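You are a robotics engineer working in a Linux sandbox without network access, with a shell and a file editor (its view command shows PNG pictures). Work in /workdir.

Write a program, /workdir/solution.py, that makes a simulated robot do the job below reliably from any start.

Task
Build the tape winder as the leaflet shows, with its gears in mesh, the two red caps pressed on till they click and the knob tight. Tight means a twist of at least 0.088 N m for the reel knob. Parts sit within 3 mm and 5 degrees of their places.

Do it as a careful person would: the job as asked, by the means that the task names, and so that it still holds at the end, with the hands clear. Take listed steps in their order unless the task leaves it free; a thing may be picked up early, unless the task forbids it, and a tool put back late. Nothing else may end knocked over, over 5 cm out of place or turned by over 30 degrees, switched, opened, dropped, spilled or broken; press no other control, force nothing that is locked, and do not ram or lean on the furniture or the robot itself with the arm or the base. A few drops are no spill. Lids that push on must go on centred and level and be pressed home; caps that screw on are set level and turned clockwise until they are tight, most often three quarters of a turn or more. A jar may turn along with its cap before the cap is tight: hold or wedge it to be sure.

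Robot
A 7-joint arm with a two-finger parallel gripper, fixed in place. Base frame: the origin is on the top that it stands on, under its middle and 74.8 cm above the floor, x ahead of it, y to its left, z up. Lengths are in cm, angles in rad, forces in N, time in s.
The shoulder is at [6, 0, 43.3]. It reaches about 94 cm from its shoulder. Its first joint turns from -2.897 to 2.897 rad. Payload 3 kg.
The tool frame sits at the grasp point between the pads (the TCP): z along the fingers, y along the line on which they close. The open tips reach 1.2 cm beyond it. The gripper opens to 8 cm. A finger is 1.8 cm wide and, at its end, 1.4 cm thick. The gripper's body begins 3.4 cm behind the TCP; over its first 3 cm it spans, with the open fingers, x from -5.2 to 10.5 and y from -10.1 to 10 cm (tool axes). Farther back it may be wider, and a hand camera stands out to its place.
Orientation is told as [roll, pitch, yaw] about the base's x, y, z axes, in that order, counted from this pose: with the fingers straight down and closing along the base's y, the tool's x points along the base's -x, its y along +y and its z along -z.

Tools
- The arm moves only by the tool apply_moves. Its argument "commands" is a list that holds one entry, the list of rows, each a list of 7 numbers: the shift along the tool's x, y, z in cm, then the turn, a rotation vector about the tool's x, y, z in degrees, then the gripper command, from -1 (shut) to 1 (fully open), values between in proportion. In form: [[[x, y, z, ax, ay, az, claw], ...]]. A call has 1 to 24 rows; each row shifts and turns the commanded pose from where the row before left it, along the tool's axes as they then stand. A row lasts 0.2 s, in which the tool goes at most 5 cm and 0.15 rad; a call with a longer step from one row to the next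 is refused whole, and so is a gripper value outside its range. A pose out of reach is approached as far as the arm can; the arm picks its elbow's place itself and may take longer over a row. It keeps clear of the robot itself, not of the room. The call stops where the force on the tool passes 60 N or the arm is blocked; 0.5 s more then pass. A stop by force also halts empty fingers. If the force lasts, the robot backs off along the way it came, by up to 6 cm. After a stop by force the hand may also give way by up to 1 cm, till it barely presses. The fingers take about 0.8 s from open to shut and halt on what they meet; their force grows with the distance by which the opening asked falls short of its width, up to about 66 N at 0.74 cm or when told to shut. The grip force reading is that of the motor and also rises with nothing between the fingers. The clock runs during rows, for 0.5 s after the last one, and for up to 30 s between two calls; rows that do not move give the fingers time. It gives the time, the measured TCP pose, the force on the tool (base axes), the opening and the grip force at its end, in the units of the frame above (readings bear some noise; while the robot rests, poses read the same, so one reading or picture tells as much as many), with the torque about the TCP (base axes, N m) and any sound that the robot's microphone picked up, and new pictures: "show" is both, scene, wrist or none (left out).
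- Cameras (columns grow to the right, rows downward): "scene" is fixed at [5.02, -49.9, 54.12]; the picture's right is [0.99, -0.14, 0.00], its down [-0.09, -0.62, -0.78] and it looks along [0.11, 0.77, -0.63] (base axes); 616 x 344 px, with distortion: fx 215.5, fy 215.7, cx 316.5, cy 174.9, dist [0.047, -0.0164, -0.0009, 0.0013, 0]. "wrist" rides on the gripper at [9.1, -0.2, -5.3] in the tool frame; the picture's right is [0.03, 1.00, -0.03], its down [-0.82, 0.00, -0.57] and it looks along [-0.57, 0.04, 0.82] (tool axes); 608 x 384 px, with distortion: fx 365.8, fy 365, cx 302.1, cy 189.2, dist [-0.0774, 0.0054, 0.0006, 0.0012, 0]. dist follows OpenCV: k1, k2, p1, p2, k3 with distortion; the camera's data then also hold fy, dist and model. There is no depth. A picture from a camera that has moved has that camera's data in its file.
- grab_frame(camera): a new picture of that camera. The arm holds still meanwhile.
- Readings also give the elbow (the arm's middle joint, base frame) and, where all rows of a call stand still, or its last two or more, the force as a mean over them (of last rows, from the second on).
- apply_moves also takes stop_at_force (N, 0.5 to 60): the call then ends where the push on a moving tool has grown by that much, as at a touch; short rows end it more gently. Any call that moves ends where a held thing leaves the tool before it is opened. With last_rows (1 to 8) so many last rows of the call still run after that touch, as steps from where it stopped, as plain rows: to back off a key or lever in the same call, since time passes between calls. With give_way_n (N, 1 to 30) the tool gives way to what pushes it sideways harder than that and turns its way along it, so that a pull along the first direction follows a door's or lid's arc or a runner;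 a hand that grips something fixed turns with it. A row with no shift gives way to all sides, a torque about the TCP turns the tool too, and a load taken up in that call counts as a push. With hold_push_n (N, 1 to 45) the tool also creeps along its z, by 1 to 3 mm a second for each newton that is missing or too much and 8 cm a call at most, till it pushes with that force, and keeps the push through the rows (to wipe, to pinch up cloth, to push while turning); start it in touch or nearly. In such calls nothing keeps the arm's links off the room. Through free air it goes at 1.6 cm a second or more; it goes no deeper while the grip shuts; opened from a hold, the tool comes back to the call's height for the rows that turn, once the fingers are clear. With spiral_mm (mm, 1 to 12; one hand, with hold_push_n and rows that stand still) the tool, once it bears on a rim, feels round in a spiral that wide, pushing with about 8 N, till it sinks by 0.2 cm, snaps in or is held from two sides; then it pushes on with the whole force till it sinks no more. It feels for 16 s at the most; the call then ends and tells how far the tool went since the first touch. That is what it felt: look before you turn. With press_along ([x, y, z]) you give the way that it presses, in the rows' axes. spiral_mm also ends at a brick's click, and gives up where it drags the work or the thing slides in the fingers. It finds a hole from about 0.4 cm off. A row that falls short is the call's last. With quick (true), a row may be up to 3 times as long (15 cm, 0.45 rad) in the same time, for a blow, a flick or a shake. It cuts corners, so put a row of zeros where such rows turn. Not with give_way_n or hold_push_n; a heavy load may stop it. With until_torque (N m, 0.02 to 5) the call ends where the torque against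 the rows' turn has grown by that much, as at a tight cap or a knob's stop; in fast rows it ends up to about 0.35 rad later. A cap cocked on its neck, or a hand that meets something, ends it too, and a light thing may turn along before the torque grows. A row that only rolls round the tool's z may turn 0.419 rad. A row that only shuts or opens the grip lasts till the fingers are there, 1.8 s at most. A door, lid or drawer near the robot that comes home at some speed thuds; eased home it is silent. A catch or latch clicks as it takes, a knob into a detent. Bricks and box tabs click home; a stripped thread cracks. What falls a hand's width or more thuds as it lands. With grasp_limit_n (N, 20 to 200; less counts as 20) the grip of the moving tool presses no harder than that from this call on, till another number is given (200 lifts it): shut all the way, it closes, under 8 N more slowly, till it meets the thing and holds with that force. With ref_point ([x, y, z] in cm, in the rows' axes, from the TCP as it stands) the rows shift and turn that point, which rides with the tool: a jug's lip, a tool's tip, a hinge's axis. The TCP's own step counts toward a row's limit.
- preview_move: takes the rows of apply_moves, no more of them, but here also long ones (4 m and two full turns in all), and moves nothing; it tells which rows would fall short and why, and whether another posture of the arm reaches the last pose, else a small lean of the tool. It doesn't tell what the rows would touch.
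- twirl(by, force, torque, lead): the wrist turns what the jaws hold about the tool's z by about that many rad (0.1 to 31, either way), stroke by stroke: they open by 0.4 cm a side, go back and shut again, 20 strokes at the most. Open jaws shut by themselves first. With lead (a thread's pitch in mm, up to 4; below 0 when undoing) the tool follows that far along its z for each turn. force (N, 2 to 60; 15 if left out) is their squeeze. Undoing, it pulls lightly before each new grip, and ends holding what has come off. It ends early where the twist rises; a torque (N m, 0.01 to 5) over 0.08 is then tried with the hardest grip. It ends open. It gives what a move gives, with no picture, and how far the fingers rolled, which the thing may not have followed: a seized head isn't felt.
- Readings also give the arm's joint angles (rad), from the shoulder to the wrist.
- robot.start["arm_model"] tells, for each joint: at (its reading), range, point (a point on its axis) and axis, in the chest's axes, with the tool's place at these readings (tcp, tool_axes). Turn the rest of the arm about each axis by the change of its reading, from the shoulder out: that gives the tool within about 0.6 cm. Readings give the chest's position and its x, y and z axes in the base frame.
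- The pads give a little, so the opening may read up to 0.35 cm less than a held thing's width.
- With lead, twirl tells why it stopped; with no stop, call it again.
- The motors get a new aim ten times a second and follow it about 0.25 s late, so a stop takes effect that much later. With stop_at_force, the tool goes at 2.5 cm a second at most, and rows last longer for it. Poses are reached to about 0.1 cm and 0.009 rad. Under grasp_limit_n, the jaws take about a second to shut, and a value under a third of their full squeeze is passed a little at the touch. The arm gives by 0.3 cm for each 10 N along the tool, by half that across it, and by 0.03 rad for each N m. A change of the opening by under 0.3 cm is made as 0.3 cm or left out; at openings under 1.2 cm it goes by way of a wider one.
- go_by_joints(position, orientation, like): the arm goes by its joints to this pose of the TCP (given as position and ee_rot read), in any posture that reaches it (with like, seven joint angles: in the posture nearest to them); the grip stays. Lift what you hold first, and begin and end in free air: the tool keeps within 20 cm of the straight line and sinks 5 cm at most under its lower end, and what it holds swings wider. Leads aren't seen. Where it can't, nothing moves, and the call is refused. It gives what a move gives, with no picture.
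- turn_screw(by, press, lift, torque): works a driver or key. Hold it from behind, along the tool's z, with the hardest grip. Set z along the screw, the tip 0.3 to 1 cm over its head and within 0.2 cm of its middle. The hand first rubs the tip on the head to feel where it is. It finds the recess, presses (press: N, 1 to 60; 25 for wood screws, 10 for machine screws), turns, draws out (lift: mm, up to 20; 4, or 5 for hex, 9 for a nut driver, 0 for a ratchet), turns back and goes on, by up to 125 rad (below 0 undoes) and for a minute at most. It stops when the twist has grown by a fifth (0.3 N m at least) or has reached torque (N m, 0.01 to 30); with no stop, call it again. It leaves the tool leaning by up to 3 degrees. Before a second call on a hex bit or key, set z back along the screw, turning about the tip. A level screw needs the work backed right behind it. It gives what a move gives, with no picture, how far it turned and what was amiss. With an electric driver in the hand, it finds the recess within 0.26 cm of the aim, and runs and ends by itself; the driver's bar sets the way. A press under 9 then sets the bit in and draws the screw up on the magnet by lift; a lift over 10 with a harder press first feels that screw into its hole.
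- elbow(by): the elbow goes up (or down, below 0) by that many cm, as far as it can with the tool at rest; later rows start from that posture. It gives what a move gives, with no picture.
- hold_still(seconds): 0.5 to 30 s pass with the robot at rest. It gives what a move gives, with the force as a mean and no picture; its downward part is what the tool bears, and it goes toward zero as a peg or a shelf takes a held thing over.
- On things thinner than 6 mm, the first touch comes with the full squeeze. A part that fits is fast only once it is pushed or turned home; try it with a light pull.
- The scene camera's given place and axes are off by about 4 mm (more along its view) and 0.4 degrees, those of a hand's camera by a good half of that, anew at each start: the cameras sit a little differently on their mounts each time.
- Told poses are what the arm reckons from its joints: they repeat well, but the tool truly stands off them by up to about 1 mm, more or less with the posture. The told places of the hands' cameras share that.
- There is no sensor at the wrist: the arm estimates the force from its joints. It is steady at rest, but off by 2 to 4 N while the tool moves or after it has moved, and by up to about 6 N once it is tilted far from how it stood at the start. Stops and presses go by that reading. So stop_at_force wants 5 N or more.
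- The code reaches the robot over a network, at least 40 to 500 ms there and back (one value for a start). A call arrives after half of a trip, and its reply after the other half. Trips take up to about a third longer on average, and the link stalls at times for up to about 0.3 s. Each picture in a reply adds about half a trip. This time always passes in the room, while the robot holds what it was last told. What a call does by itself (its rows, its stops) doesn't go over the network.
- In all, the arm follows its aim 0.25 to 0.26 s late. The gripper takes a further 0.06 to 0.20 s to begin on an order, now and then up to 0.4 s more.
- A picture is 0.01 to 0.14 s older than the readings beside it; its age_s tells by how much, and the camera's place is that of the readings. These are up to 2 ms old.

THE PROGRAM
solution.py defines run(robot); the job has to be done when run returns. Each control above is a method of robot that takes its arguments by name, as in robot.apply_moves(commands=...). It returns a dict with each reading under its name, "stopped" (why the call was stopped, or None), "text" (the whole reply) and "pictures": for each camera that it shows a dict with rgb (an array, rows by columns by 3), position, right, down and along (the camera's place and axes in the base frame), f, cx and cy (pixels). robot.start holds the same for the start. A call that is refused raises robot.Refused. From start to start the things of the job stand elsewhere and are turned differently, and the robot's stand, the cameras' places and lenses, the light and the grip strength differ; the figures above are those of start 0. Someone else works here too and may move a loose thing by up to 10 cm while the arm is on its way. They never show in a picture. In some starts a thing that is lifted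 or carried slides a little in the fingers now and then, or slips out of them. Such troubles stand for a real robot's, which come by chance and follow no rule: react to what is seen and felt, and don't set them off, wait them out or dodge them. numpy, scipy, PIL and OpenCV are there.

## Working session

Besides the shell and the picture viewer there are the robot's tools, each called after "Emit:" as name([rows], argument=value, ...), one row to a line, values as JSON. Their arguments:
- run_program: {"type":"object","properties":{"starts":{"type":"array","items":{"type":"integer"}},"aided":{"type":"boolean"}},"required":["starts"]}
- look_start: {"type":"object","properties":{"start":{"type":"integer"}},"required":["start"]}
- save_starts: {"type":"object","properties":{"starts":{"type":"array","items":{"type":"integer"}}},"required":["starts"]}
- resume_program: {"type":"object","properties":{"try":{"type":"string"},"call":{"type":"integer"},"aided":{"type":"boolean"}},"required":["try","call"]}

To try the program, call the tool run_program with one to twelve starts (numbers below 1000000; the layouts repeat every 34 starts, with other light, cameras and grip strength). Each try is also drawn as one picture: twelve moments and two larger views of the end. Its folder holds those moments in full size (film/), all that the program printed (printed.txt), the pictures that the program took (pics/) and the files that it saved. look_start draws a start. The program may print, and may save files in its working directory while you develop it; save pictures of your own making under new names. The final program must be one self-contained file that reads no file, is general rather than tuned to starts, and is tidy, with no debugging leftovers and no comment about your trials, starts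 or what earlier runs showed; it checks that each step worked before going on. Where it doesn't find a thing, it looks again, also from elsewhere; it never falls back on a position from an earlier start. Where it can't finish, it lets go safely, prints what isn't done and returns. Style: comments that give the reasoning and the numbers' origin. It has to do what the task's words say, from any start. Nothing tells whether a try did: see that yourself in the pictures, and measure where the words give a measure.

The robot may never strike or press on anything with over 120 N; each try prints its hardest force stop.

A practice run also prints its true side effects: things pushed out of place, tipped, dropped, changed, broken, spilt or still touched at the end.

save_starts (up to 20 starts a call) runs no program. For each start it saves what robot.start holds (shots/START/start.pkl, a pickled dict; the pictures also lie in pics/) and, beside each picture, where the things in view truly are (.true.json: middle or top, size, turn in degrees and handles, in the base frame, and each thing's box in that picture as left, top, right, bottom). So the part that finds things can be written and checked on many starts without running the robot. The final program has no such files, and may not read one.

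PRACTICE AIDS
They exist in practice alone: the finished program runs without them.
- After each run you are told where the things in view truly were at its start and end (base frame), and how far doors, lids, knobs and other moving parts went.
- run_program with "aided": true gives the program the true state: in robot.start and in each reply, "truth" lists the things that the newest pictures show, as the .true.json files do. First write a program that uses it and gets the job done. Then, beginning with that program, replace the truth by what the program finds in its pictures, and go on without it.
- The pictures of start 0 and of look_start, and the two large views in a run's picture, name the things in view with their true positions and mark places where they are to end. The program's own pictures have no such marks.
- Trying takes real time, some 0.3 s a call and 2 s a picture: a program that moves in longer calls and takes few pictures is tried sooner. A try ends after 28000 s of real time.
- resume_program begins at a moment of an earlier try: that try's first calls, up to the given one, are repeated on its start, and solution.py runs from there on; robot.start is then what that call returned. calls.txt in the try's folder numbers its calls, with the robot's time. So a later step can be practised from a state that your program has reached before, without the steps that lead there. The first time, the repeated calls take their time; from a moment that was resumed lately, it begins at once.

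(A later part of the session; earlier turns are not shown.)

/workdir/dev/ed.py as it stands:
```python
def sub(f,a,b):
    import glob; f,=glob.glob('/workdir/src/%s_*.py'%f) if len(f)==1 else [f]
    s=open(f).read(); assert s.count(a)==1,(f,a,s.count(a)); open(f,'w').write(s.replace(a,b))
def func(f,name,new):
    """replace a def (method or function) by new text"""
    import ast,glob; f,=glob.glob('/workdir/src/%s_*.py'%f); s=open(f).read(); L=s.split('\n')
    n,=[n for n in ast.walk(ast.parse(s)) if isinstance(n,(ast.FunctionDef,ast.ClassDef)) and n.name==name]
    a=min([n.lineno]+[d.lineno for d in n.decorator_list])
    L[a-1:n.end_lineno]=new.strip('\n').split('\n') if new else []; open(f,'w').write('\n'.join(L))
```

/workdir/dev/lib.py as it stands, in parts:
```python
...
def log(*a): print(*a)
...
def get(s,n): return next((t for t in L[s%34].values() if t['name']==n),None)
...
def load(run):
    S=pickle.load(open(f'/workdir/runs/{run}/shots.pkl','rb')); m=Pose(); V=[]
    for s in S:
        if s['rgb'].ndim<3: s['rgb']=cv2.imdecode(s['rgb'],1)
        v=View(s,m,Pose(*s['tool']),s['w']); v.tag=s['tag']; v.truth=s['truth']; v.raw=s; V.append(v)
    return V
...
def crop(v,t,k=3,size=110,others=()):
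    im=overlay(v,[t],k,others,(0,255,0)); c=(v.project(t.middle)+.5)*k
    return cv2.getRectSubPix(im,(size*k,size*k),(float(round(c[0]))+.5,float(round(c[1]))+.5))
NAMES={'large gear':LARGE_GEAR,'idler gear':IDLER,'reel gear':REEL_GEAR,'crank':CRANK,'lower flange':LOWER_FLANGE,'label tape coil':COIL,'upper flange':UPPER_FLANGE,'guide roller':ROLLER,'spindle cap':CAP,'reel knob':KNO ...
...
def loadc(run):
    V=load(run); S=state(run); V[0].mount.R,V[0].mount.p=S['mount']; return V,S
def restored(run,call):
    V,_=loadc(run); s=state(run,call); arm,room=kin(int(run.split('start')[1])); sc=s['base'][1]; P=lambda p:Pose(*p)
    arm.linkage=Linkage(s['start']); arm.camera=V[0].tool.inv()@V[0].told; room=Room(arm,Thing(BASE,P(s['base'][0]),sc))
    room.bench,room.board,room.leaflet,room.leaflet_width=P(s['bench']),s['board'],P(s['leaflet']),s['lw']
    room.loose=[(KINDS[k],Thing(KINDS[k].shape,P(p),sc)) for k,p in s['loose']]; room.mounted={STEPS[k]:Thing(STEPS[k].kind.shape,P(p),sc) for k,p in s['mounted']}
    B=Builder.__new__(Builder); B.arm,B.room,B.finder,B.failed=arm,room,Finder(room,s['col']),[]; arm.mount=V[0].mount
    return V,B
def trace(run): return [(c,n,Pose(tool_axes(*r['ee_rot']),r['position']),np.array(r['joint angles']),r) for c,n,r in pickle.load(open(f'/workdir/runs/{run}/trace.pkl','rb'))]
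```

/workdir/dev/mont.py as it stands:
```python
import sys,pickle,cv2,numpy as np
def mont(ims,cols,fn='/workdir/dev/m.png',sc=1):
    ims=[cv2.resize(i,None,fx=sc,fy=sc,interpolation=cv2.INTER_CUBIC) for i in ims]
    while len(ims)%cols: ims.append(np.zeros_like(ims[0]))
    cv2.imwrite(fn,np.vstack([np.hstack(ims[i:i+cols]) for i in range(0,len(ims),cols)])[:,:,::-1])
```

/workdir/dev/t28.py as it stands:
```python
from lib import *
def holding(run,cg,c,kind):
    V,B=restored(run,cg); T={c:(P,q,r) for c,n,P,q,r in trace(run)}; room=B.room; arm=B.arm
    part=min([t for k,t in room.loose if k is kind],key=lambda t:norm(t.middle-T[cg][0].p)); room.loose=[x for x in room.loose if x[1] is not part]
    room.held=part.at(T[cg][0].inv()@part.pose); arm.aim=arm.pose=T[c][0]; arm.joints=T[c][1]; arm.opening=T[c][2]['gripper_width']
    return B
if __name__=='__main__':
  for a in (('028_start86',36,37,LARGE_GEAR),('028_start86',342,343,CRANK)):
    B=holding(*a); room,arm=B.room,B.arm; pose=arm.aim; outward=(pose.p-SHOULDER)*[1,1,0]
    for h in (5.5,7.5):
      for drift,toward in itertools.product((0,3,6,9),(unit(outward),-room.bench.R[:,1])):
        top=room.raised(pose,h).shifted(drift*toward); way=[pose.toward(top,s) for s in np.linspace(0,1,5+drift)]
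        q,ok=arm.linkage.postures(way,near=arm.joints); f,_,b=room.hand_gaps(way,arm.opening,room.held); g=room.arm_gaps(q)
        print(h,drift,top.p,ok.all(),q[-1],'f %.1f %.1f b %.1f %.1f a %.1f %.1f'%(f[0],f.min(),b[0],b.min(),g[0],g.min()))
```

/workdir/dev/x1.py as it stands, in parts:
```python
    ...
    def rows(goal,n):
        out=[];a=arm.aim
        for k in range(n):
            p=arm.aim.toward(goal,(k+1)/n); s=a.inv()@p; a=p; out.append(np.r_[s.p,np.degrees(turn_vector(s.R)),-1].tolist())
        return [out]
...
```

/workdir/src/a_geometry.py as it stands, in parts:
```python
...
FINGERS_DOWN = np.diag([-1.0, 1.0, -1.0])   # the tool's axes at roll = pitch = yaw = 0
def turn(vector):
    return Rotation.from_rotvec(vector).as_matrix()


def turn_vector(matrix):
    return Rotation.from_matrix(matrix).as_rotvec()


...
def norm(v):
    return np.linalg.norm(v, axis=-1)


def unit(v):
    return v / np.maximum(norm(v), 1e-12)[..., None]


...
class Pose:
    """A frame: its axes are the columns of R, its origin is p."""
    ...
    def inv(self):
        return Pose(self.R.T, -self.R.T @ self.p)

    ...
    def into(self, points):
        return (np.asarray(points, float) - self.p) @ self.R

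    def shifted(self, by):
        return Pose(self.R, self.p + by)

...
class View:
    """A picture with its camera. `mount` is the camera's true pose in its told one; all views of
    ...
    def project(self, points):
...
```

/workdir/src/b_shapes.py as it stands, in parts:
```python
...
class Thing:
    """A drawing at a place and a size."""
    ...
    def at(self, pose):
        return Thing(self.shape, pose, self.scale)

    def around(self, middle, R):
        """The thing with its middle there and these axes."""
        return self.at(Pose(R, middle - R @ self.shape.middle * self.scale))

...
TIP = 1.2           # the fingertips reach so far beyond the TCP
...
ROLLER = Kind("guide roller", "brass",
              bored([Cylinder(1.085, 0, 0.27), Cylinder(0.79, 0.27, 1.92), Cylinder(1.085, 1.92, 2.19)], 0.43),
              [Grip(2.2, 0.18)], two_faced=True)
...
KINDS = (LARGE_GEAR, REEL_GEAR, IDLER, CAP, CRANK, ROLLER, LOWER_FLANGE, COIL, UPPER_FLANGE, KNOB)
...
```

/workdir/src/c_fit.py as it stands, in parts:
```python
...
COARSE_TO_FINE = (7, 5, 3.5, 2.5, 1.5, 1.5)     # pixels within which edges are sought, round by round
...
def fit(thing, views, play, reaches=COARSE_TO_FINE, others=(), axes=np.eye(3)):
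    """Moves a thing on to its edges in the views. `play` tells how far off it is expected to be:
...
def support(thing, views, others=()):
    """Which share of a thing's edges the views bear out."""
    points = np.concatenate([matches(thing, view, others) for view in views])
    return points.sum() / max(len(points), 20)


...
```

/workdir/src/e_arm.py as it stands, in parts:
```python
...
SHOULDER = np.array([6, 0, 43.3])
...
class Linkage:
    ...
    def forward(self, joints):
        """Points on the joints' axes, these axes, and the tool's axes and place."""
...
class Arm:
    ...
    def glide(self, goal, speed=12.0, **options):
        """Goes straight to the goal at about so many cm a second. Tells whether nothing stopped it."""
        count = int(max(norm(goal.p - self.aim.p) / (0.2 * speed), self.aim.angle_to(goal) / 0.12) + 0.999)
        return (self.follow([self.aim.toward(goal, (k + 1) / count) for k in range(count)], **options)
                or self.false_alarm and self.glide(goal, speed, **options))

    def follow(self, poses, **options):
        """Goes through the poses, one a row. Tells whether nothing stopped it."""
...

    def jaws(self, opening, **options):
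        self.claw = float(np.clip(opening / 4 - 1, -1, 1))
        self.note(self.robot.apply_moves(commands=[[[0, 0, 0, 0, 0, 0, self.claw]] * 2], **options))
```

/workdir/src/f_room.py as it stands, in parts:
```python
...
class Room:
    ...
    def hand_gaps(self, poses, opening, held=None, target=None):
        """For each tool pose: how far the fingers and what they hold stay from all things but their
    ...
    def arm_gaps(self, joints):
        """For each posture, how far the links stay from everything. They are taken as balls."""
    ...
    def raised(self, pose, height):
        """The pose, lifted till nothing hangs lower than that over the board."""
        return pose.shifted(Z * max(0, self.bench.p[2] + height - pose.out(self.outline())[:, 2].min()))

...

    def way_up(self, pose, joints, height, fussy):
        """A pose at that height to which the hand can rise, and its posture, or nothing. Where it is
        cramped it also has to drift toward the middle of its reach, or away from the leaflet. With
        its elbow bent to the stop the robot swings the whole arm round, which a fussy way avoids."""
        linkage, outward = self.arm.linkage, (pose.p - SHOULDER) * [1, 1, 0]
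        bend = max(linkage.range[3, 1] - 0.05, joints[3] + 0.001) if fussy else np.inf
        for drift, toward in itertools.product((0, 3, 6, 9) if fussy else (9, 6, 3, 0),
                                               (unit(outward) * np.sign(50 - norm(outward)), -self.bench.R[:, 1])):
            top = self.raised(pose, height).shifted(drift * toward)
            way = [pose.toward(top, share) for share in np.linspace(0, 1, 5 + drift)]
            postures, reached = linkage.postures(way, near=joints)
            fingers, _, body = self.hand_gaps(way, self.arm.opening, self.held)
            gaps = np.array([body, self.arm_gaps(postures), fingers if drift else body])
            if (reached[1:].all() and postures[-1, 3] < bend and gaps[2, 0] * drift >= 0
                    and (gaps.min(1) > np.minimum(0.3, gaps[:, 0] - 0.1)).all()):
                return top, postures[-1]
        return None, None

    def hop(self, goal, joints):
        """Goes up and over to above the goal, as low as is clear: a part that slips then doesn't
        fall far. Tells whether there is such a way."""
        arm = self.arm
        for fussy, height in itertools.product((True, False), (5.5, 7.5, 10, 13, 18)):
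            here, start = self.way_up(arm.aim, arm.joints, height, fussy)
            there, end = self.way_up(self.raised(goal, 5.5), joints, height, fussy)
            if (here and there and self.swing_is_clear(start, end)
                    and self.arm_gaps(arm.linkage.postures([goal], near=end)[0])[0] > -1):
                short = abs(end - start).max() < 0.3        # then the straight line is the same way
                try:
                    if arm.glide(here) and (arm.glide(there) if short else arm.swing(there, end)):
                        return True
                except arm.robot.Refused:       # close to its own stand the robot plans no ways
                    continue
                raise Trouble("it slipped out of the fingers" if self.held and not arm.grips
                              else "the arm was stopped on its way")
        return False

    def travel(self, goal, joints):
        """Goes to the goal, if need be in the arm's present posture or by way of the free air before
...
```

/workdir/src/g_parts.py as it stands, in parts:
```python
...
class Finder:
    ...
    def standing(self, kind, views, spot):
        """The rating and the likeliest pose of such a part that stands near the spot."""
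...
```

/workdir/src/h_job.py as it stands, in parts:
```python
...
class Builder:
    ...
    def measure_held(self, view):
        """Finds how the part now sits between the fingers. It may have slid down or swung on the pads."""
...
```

```bash
cd /workdir/dev && cat > e5.py <<'EOF'
from ed import *
func('f','way_up','''
    def way_up(self, pose, joints, height, fussy):
        """A pose at that height to which the hand can rise, and its posture, or nothing. Where it is
        cramped it also has to drift toward the middle of its reach or away from the leaflet, though
        no part is carried off the board's front. A fussy way leaves the links all their room and
        keeps the elbow off its stop, where the robot swings the whole arm round."""
        linkage, outward = self.arm.linkage, (pose.p - SHOULDER) * [1, 1, 0]
        bend = max(linkage.range[3, 1] - 0.12, joints[3] + 0.001) if fussy else np.inf
        for drift, toward in itertools.product((0, 3, 6, 9) if fussy else (9, 6, 3, 0),
                                               (unit(outward) * np.sign(50 - norm(outward)), -self.bench.R[:, 1])):
            top = self.raised(pose, height).shifted(drift * toward)
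            if self.held and self.bench.into(top.p)[1] < min(self.board[0, 1] + 2, self.bench.into(pose.p)[1] - 0.1):
                continue
            way = [pose.toward(top, share) for share in np.linspace(0, 1, 5 + drift)]
            postures, reached = linkage.postures(way, near=joints)
            fingers, _, body = self.hand_gaps(way, self.arm.opening, self.held)
            gaps = np.array([body, self.arm_gaps(postures) + 2 * (not fussy), fingers if drift else body])
            if (reached[1:].all() and postures[-1, 3] < bend and gaps[2, 0] * drift >= 0
                    and (gaps.min(1) > np.minimum(0.3, gaps[:, 0] - 0.1)).all()):
                return top, postures[-1]
        return None, None
''')
sub('f','''                except arm.robot.Refused:       # close to its own stand the robot plans no ways
                    continue
''','''                except arm.robot.Refused:
                    # Close to its own stand the robot plans no ways. Rows do, if they end in that posture.
                    if abs(arm.linkage.postures([there], near=arm.joints)[0] - end).max() > 0.3:
                        continue
                    if arm.trace(there, end):
                        return True
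''')
sub('e','''    def jaws(self, opening''','''    def trace(self, goal, joints):
        """Goes the same way in rows. With 0.04 rad for all joints together, a row is under 4 cm long."""
        count = int(abs(joints - self.joints).sum() / 0.04) + 2
        _, _, R, p = self.linkage.forward(np.linspace(self.joints, joints, count)[1:])
        return self.follow([Pose(*q) for q in zip(R, p)]) and self.glide(goal)

    def jaws(self, opening''')
EOF
python3 e5.py; cd ..; W=170 dev/lg 028_start66 245 460; cat dev/t23.py dev/t25.py
```

```text
[246]   close 0.713 [ 22.53 -57.96   1.87] [ 0.02  0.02 -0.03] 0.175 detour 0.000
[252]   grip [-0.05  0.   -0.01] -0.160 38.100
[253]   mount gaps 0.841 1.723 0.050
[263]   held 0.323 [ 0.01  0.06 -0.15] [-0.02 -4.45 -0.13] 2.200
[263]   base 0.531 1 [ 0.05  0.01 -0.12] [-0.07  0.15 -0.12]
[263]   gear 0.121 0.000
[263]   gear -0.038 0.615
[266]   over [0.   0.03 0.24]
[267]   down [ 0.04 -0.06  3.02] [-0.7  1.8  0.8] 2.200 37.900
[268]   down [ 0.02 -0.08  2.86] [0.  1.9 6.2] 2.200 38.000
[269]   down [ 0.07 -0.17  2.43] [ 3.3 -2.7  5.3] 2.200 37.700
[270]   down [-0.07  0.05  1.13] [0.1 0.8 7.6] 2.200 37.800
[278]   base 0.554 1 [-0.01  0.05 -0.13] [-0.09  0.12 -0.05]
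[278]   gear 0.121 0.000
[278]   gear -0.043 0.583
[278]   check 0.112 [ 0.02  0.01 -0.06] 0.745
[278] TROUBLE it doesn't sit on its seat 3.090
[280] guide roller
[293]   base 0.537 1 [-0.06  0.06  0.01] [ 0.13 -0.09  0.15]
[293]   gear -0.063 0.569
[293]   gear 0.099 0.473
[298]   close 0.634 [ 35.3  -55.21   1.95] [-0.13 -0.25 -0.02] 10.172 detour 0.201
[303]   close 0.672 [ 35.3  -55.16   2.06] [0.01 0.05 0.11] 10.601 detour 0.346
[309]   grip [-0.04  0.01 -0.03] -0.040 38.000
[316]   put down [ 22.17 -57.26   1.89] 0.489
[323]   close 0.758 [ 22.13 -57.22   1.88] [-0.04  0.04 -0.02] 0.203 detour 0.000
[329]   grip [ 0.09 -0.02 -0.01] -0.160 37.900
[330]   mount gaps 0.849 1.661 0.050
[340]   held 0.339 [-0.18  0.04 -0.  ] [ 0.05 -3.9   0.23] 2.200
[340]   base 0.568 1 [ 0.04 -0.05 -0.13] [-0.12  0.13 -0.12]
[340]   gear -0.063 0.000
[340]   gear -0.054 0.599
[343]   over [ 0.01 -0.01  0.2 ]
[344]   down [ 0.05 -0.09  2.93] [-1.4  0.9  0.6] 2.200 38.200
[345]   down [ 0.04 -0.12  2.92] [-0.4  1.5  6.4] 2.200 37.800
[346]   down [0.01 0.07 2.85] [-1.   4.2  7.4] 2.200 38.200
[347]   down [-0.08  0.12  2.73] [-1.9  6.4  6.7] 2.200 38.000
[355]   base 0.624 1 [-0.   -0.01 -0.14] [-0.12  0.09 -0.01]
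[355]   gear -0.064 0.000
[355]   gear -0.010 0.583
[355]   check 0.098 [ 0.03 -0.01 -0.09] 1.589
[355] TROUBLE it doesn't sit on its seat 3.090
[357] guide roller
[370]   base 0.542 1 [-0.07  0.01  0.02] [0.06 0.1  0.18]
[370]   gear -0.035 0.597
[370]   gear -0.108 0.517
[370] TROUBLE the fingers can't get at it 7.990
[372] guide roller
[387]   base 0.540 1 [ 0.01  0.   -0.04] [-0.1   0.03 -0.08]
[387]   gear 0.015 0.543
[387]   gear 0.018 0.503
[387] TROUBLE the fingers can't get at it 7.990
[389] guide roller
[402]   base 0.544 1 [0.03 0.04 0.01] [ 0.15 -0.06  0.05]
[402]   gear -0.106 0.589
[402]   gear 0.005 0.480
[402] TROUBLE the fingers can't get at it 7.990
[404] guide roller
[417]   base 0.546 1 [-0.06 -0.03 -0.  ] [0.09 0.12 0.03]
[417]   gear -0.007 0.559
[417]   gear 0.008 0.505
[422]   close 0.571 [ 36.88 -55.02   1.9 ] [0.04 0.02 0.01] 89.069 detour 1.805
[428]   grip [ 0.04 -0.05  0.02] -0.130 38.100
[436]   put down [ 21.14 -55.7    2.39] 51.840
[443]   close 0.633 [ 20.74 -54.76   1.85] [-0.4   0.94 -0.51] 89.794 detour 0.553
[449]   grip [ 0.06  0.01 -0.01] -0.130 37.700
[457]   put down [ 20.04 -54.02   2.3 ] 29.656
from lib import *
import re,os
ims=[]
for run in sorted(r for r in os.listdir('/workdir/runs') if r[:3] in sys.argv[1].split(',')):
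    L=open(f'/workdir/runs/{run}/log.txt').read().split('\n'); cur=None; V=None
    for l in L:
        m=re.match(r'\[(\d+)\] ([a-z ]+)$',l)
        if m: cur=m[2]
        m=re.match(r'\[(\d+)\]   held ([\d.]+)',l)
        if m and cur=='tape coil':
            print(run,l)
            if float(m[2])<0.27 and len(ims)<9:
                V=V or load(run); v=[v for v in V if v.tag==int(m[1])][-1]; im=v.rgb.copy(); cv2.putText(im,run+' '+m[2],(5,20),0,.6,(255,255,0),2); ims.append(im)
while len(ims)%3: ims.append(ims[0]*0)
cv2.imwrite('/tmp/a.png',np.vstack([np.hstack(ims[i:i+3]) for i in range(0,len(ims),3)])[...,::-1])
from lib import *
ims=[]
for run,c in (('026_start21',456),('026_start26',360),('026_start27',340),('026_start33',337),('026_start33',384),('026_start30',501)):
    V,S=loadc(run); sc=S['base'][1]; v=[v for v in V if v.tag==c][-1]
    e=Thing(COIL.shape,v.tool@Pose(FINGERS_DOWN,Z*(0.22*sc+TIP)),sc)
    v.rgb=np.uint8(255*(v.rgb/255.)**0.6)
    ims.append(crop(v,e,3,210))
cv2.imwrite('/tmp/a.png',np.vstack([np.hstack(ims[i:i+3]) for i in range(0,len(ims),3)])[...,::-1])
```

```bash
cd /workdir/dev && cat > t29.py <<'EOF'
from lib import *
import re,os
# all held fits by kind
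rows=[]
for run in sorted(r for r in os.listdir('/workdir/runs') if r[:3] in sys.argv[1].split(',')):
    if not os.path.exists(f'/workdir/runs/{run}/log.txt'): continue
    L=open(f'/workdir/runs/{run}/log.txt').read().split('\n'); cur=None
    for i,l in enumerate(L):
        m=re.match(r'\[(\d+)\] ([a-z ]+)$',l)
        if m: cur=m[2]
        m=re.match(r'\[(\d+)\]   held ([\d.]+)',l)
        if m and cur==sys.argv[2]:
            d=[]
            for k in L[i+1:i+14]:
                if ' down ' in k: d.append(re.search(r'down \[([^\]]*)\]',k)[1].split()[2])
                if 'TROUBLE' in k: d.append(k[k.index('TROUBLE'):][:40])
                if 'close' in k: break
            print(run,l,d)
EOF
python3 t29.py 026,028 "guide roller"; python3 t29.py 026,028 crank
cat > t30.py <<'EOF'
from t28 import *
ims=[]
for run,cg,c,kind in (('028_start66',252,263,ROLLER),('028_start66',329,340,ROLLER)):
    V,B=restored(run,cg); v=[v for v in V if v.tag==c][-1]; sc=B.room.base.scale
    e=Thing(kind.shape,v.tool@Pose(FINGERS_DOWN,Z*(0.18*sc+TIP)),sc); B.room.held=e.at(v.tool.inv()@e.pose); B.measure_held(v)
    f=B.room.held.at(v.tool@B.room.held.pose)
    print([t for t in v.truth if 'roller' in t['name']], e.middle,f.middle)
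    ims+=[cv2.resize(cv2.getRectSubPix(v.rgb,(130,130),tuple(v.project(e.middle))),None,fx=4,fy=4,interpolation=cv2.INTER_CUBIC),crop(v,e,4,130),crop(v,f,4,130)]
cv2.imwrite('/tmp/a.png',np.vstack([np.hstack(ims[i:i+3]) for i in range(0,len(ims),3)])[...,::-1])
EOF
python3 t30.py
```

```text
026_start21 [276]   held 0.575 [-0.03 -0.02 -0.  ] [ 0.04  0.01 -0.02] 2.050 ['0.05']
026_start26 [203]   held 0.472 [-0.01  0.01 -0.04] [-0.02 -1.13 -0.03] 1.990 ['0.02']
026_start27 [179]   held 0.546 [-0.05 -0.03 -0.02] [-0.06  0.33  0.07] 2.050 ['0.06']
026_start30 [290]   held 0.633 [-0.04  0.04  0.01] [-0.06  0.21  0.06] 2.070 ['0.01']
026_start31 [246]   held 0.559 [ 0.02  0.05 -0.01] [-0.11 -0.72 -0.2 ] 2.000 ['0.14']
026_start32 [215]   held 0.395 [ 0.13 -0.    0.13] [-0.    0.16 -0.  ] 2.210 ['-0.09']
026_start33 [177]   held 0.540 [-0.05  0.    0.01] [-0.07  0.18 -0.  ] 2.240 ['2.68', '0.07']
026_start43 [176]   held 0.618 [-0.02  0.    0.02] [ 0.08 -0.35  0.09] 2.090 ['0.07']
026_start45 [202]   held 0.568 [ 0.    0.02 -0.  ] [ 0.01  1.03 -0.02] 2.240 ['0.12']
026_start52 [226]   held 0.602 [-0.04 -0.03  0.03] [-0.15  0.82  0.24] 2.110 ['0.04']
026_start21 [305]   held 0.273 [ 0.01 -0.01 -0.07] [-0.1   0.46  0.6 ] 2.610 ['0.11']
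026_start26 [232]   held 0.441 [ 0.01 -0.01 -0.04] [-0.07 -1.05  0.91] 2.570 ['0.8', '0.03']
026_start27 [209]   held 0.363 [-0.02 -0.02 -0.03] [-0.07  0.56 -0.82] 2.430 ['0.03']
026_start30 [321]   held 0.463 [-0.    0.02 -0.1 ] [0.27 0.66 0.09] 2.440 ['0.79', '0.1']
026_start31 [276]   held 0.534 [-0.05  0.05 -0.08] [ 0.07 -0.01 -1.2 ] 2.400 ['0.69', '-0.04']
026_start32 [247]   held 0.252 [-0.06 -0.02  0.17] [ 0.15 -9.75  0.8 ] 2.800 ['1.3', '0.59', '0.58', '0.58', "TROUBLE it doesn't sit on its seat 3.700"]
026_start32 [319]   held 0.300 [ 0.06  0.03 -0.16] [-0.14  1.17  0.41] 2.800 ['0.24']
026_start33 [207]   held 0.297 [-0.    0.02 -0.1 ] [ 0.15  1.3  -0.02] 2.660 ['0.13']
026_start43 [233]   held 0.408 [-0.07 -0.01  0.02] [-0.01  0.56 -0.81] 2.480 ['0.02']
026_start45 [249]   held 0.708 [ 0.05  0.05 -0.03] [ 0.09 -2.44 -0.3 ] 2.690 ['0.1']
026_start52 [324]   held 0.448 [-0.04  0.04 -0.02] [ 0.04 -0.7   0.09] 2.680 ['0.04']
026_start54 [252]   held 0.342 [ 0.06  0.03 -0.04] [-0.04  0.97  0.1 ] 2.770 ['0.15']
026_start59 [212]   held 0.366 [-0.01 -0.02 -0.09] [-0.13  1.18  0.13] 2.390 ['0.14']
028_start36 [240]   held 0.530 [-0.01 -0.03 -0.01] [ 0.   -0.28  0.78] 2.600 ['0.84', '0.04']
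028_start46 [272]   held 0.365 [ 0.17 -0.01 -0.12] [-0.23  3.49  0.67] 2.620 ['1.23', '0.35', '0.19']
028_start49 [257]   held 0.496 [-0.02  0.   -0.02] [ 0.1  -0.34 -0.88] 2.720 ['0.02']
028_start53 [232]   held 0.533 [-0.15  0.    0.16] [ 0.17 -1.82  1.38] 2.520 ['0.9', '-0.07']
028_start55 [234]   held 0.307 [ 0.01  0.06 -0.09] [-0.08  2.    0.67] 2.580 ['0.18']
028_start56 [212]   held 0.246 [ 0.02  0.02 -0.03] [-0.  -0.9 -0.3] 2.430 ['TROUBLE it has slipped between the finge', '2.03']
028_start56 [251]   held 0.364 [ 0.01  0.   -0.04] [-0.01 -0.01 -1.57] 2.430 ['0.1']
028_start57 [490]   held 0.441 [-0.07  0.06  0.08] [-0.    1.55 -2.25] 2.610 ['-0.03']
028_start63 [233]   held 0.529 [-0.19  0.01  0.01] [-0.   -1.53 -0.15] 2.660 ['0.99', '0.87', '0.24']
028_start66 [515]   held 0.432 [-0.03 -0.01 -0.06] [ 0.08  1.41 -0.56] 2.800 ['0.13']
028_start77 [230]   held 0.242 [ 0.   -0.05 -0.08] [-0.02 -0.07 -0.88] 2.500 ['TROUBLE it has slipped between the finge', '2.06', "TROUBLE the fingers can't get at it 8.00"]
028_start77 [282]   held 0.303 [-0.03  0.01 -0.03] [ 0.09  0.44 -1.06] 2.500 ['0.02']
028_start88 [235]   held 0.344 [-0.   -0.05  0.02] [ 0.05  0.19 -1.03] 2.780 ['0.05']
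  held 0.32116665534700084 [-0.16  0.05  0.03] [ 0.04 -4.35  0.15] 2.2
[{'name': 'guide roller', 'centre': [32.9, -51.5, 10.1], 'size': [2.4, 2.4, 2.4], 'yaw': 45.0, 'tilt': 0, 'foot_top_z': [8.9, 11.3]}] [ 32.7  -51.    10.11] [ 32.83 -51.11  10.08]
  held 0.3265162844923583 [-0.    0.09 -0.18] [-0.   -4.44  0.03] 2.2
[{'name': 'guide roller', 'centre': [32.8, -51.4, 10.1], 'size': [2.4, 2.4, 2.4], 'yaw': 20.0, 'tilt': 180, 'foot_top_z': [8.9, 11.3]}] [ 32.55 -50.77  10.12] [ 32.63 -50.72  10.3 ]Traceback (most recent call last):
  File "/workdir/dev/t29.py", line 15, in <module>
    if ' down ' in k: d.append(re.search(r'down \[([^\]]*)\]',k)[1].split()[2])
                               ~~~~~~~~~~~~~~~~~~~~~~~~~~~~~~~~~^^^
TypeError: 'NoneType' object is not subscriptable
```

View /tmp/a.png

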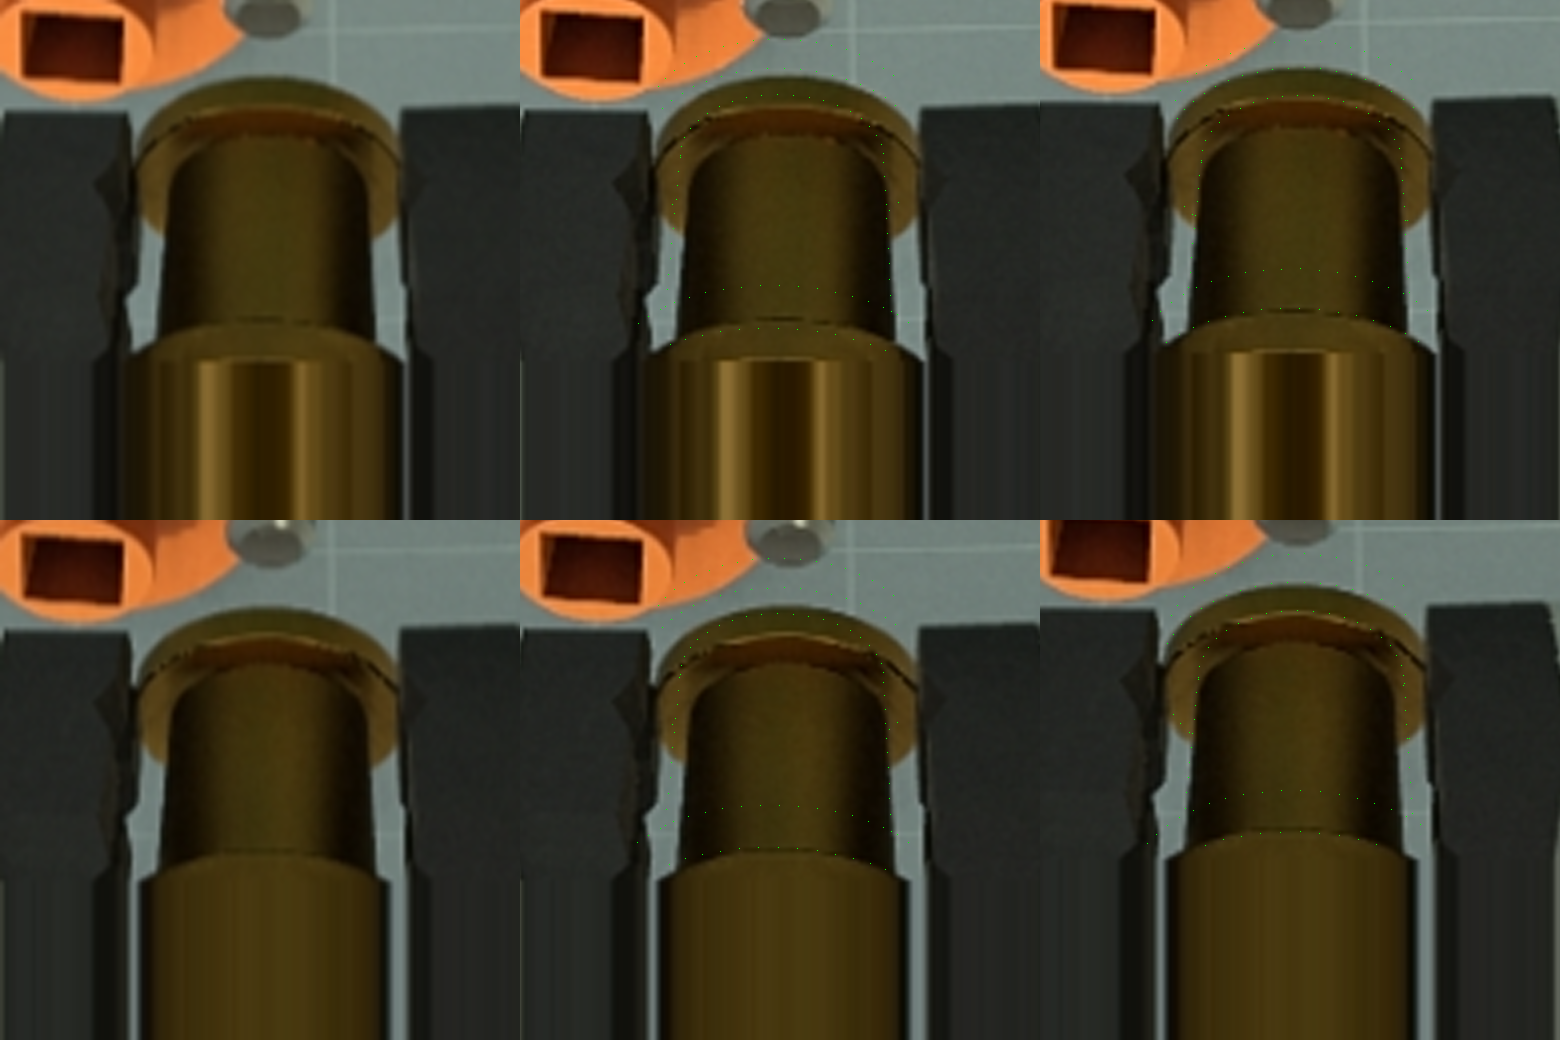

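```bash
cd /workdir/dev && grep -n "def trace" ../src/e_arm.py; cat > t31.py <<'EOF'
from lib import *
import re,os
def log(*a): pass
out=[]
for run in sorted(r for r in os.listdir('/workdir/runs') if r[:3] in sys.argv[1].split(',')):
    if not os.path.exists(f'/workdir/runs/{run}/log.txt'): continue
    Lg=open(f'/workdir/runs/{run}/log.txt').read().split('\n'); V,S=loadc(run); T={c:P for c,n,P,q,r in trace(run)}; sc=S['base'][1]
    import lib; lib.loadc=lambda r:(V,S)
    for l in Lg:
        m=re.match(r'\[(\d+)\] ([a-z ]+)$',l)
        if m: kind=next(k for k in KINDS if k.name==m[2])
        m=re.match(r'\[(\d+)\]   close [\d.]+ \[([^\]]*)\]',l)
        if m: cc=int(m[1]); mid=np.array(m[2].split(),float)
        m=re.match(r'\[(\d+)\]   grip \[([^\]]*)\]',l)
        if m: cg=int(m[1])
        m=re.match(r'\[(\d+)\]   held',l)
        if m:
            c=int(m[1]); _,B=restored(run,cc); views=[v for v in V if v.tag<=cc][-2:]
            r,part=B.finder.standing(kind,views,mid); part=part.around(mid,part.pose.R)
            held=T[cg].inv()@part.pose; held.p[1]=0
            v=[v for v in V if v.tag==c][-1]
            tr=[t for t in v.truth or [] if NAMES.get(t['name']) is kind]; tr=min(tr,key=lambda t:norm(np.array(t['centre'])-v.tool.p)) if tr else None
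            raw=dict(v.raw); raw['truth']=None
            out.append(dict(run=run,c=c,kind=KINDS.index(kind),held=(held.R,held.p),sc=sc,raw=raw,mount=S['mount'],truth=tr,line=l))
pickle.dump(out,open(f'/tmp/held_{sys.argv[1]}.pkl','wb')); print(len(out))
EOF
(OMP_NUM_THREADS=1 python3 t31.py 026 & OMP_NUM_THREADS=1 python3 t31.py 028; wait)
```

```text
138:    def trace(self, goal, joints):
131
140
```

```bash
cd /workdir/dev && cat > t32.py <<'EOF'
from lib import *
D=pickle.load(open(f'/tmp/held_{sys.argv[1]}.pkl','rb')); out=[]
for d in D:
    s=d['raw']; view=View(s,Pose(*d['mount']),Pose(*s['tool']),s['w']); tool=view.tool; kind=KINDS[d['kind']]
    held=Thing(kind.shape,Pose(*d['held']),d['sc']); e=held.at(tool@held.pose); res={}
    for down,swung in itertools.product((0,-0.25,0.35,0.7),(None,0,0.1,-0.1,0.2,-0.2)):
        g=held.at(tool@Pose(turn(Y*(swung or 0)),Z*down)@held.pose)
        p=fit(g,[view],(0.06,0.1,0.1,0.005,0.005 if swung is None else 0.05,0.05),(9,)+COARSE_TO_FINE,axes=tool.R)
        res[down,swung]=(support(p,[view]),(p.pose.p-e.pose.p)@tool.R,np.degrees(turn_vector(p.pose.R@e.pose.R.T)@tool.R),np.degrees(p.pose.tilt))
    out.append(dict(run=d['run'],c=d['c'],kind=kind.name,truth=d['truth'],res=res,line=d['line'],e=e.middle,R=tool.R,etilt=np.degrees(e.pose.tilt)))
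pickle.dump(out,open(f'/tmp/hres_{sys.argv[1]}.pkl','wb'))
EOF
(OMP_NUM_THREADS=1 python3 t32.py 026 & OMP_NUM_THREADS=1 python3 t32.py 028; wait); ls -la /tmp/hres*
```

```text
-rw-r--r-- 1 agent agent 627695 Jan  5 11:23 /tmp/hres_026.pkl
-rw-r--r-- 1 agent agent 587356 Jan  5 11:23 /tmp/hres_028.pkl
```

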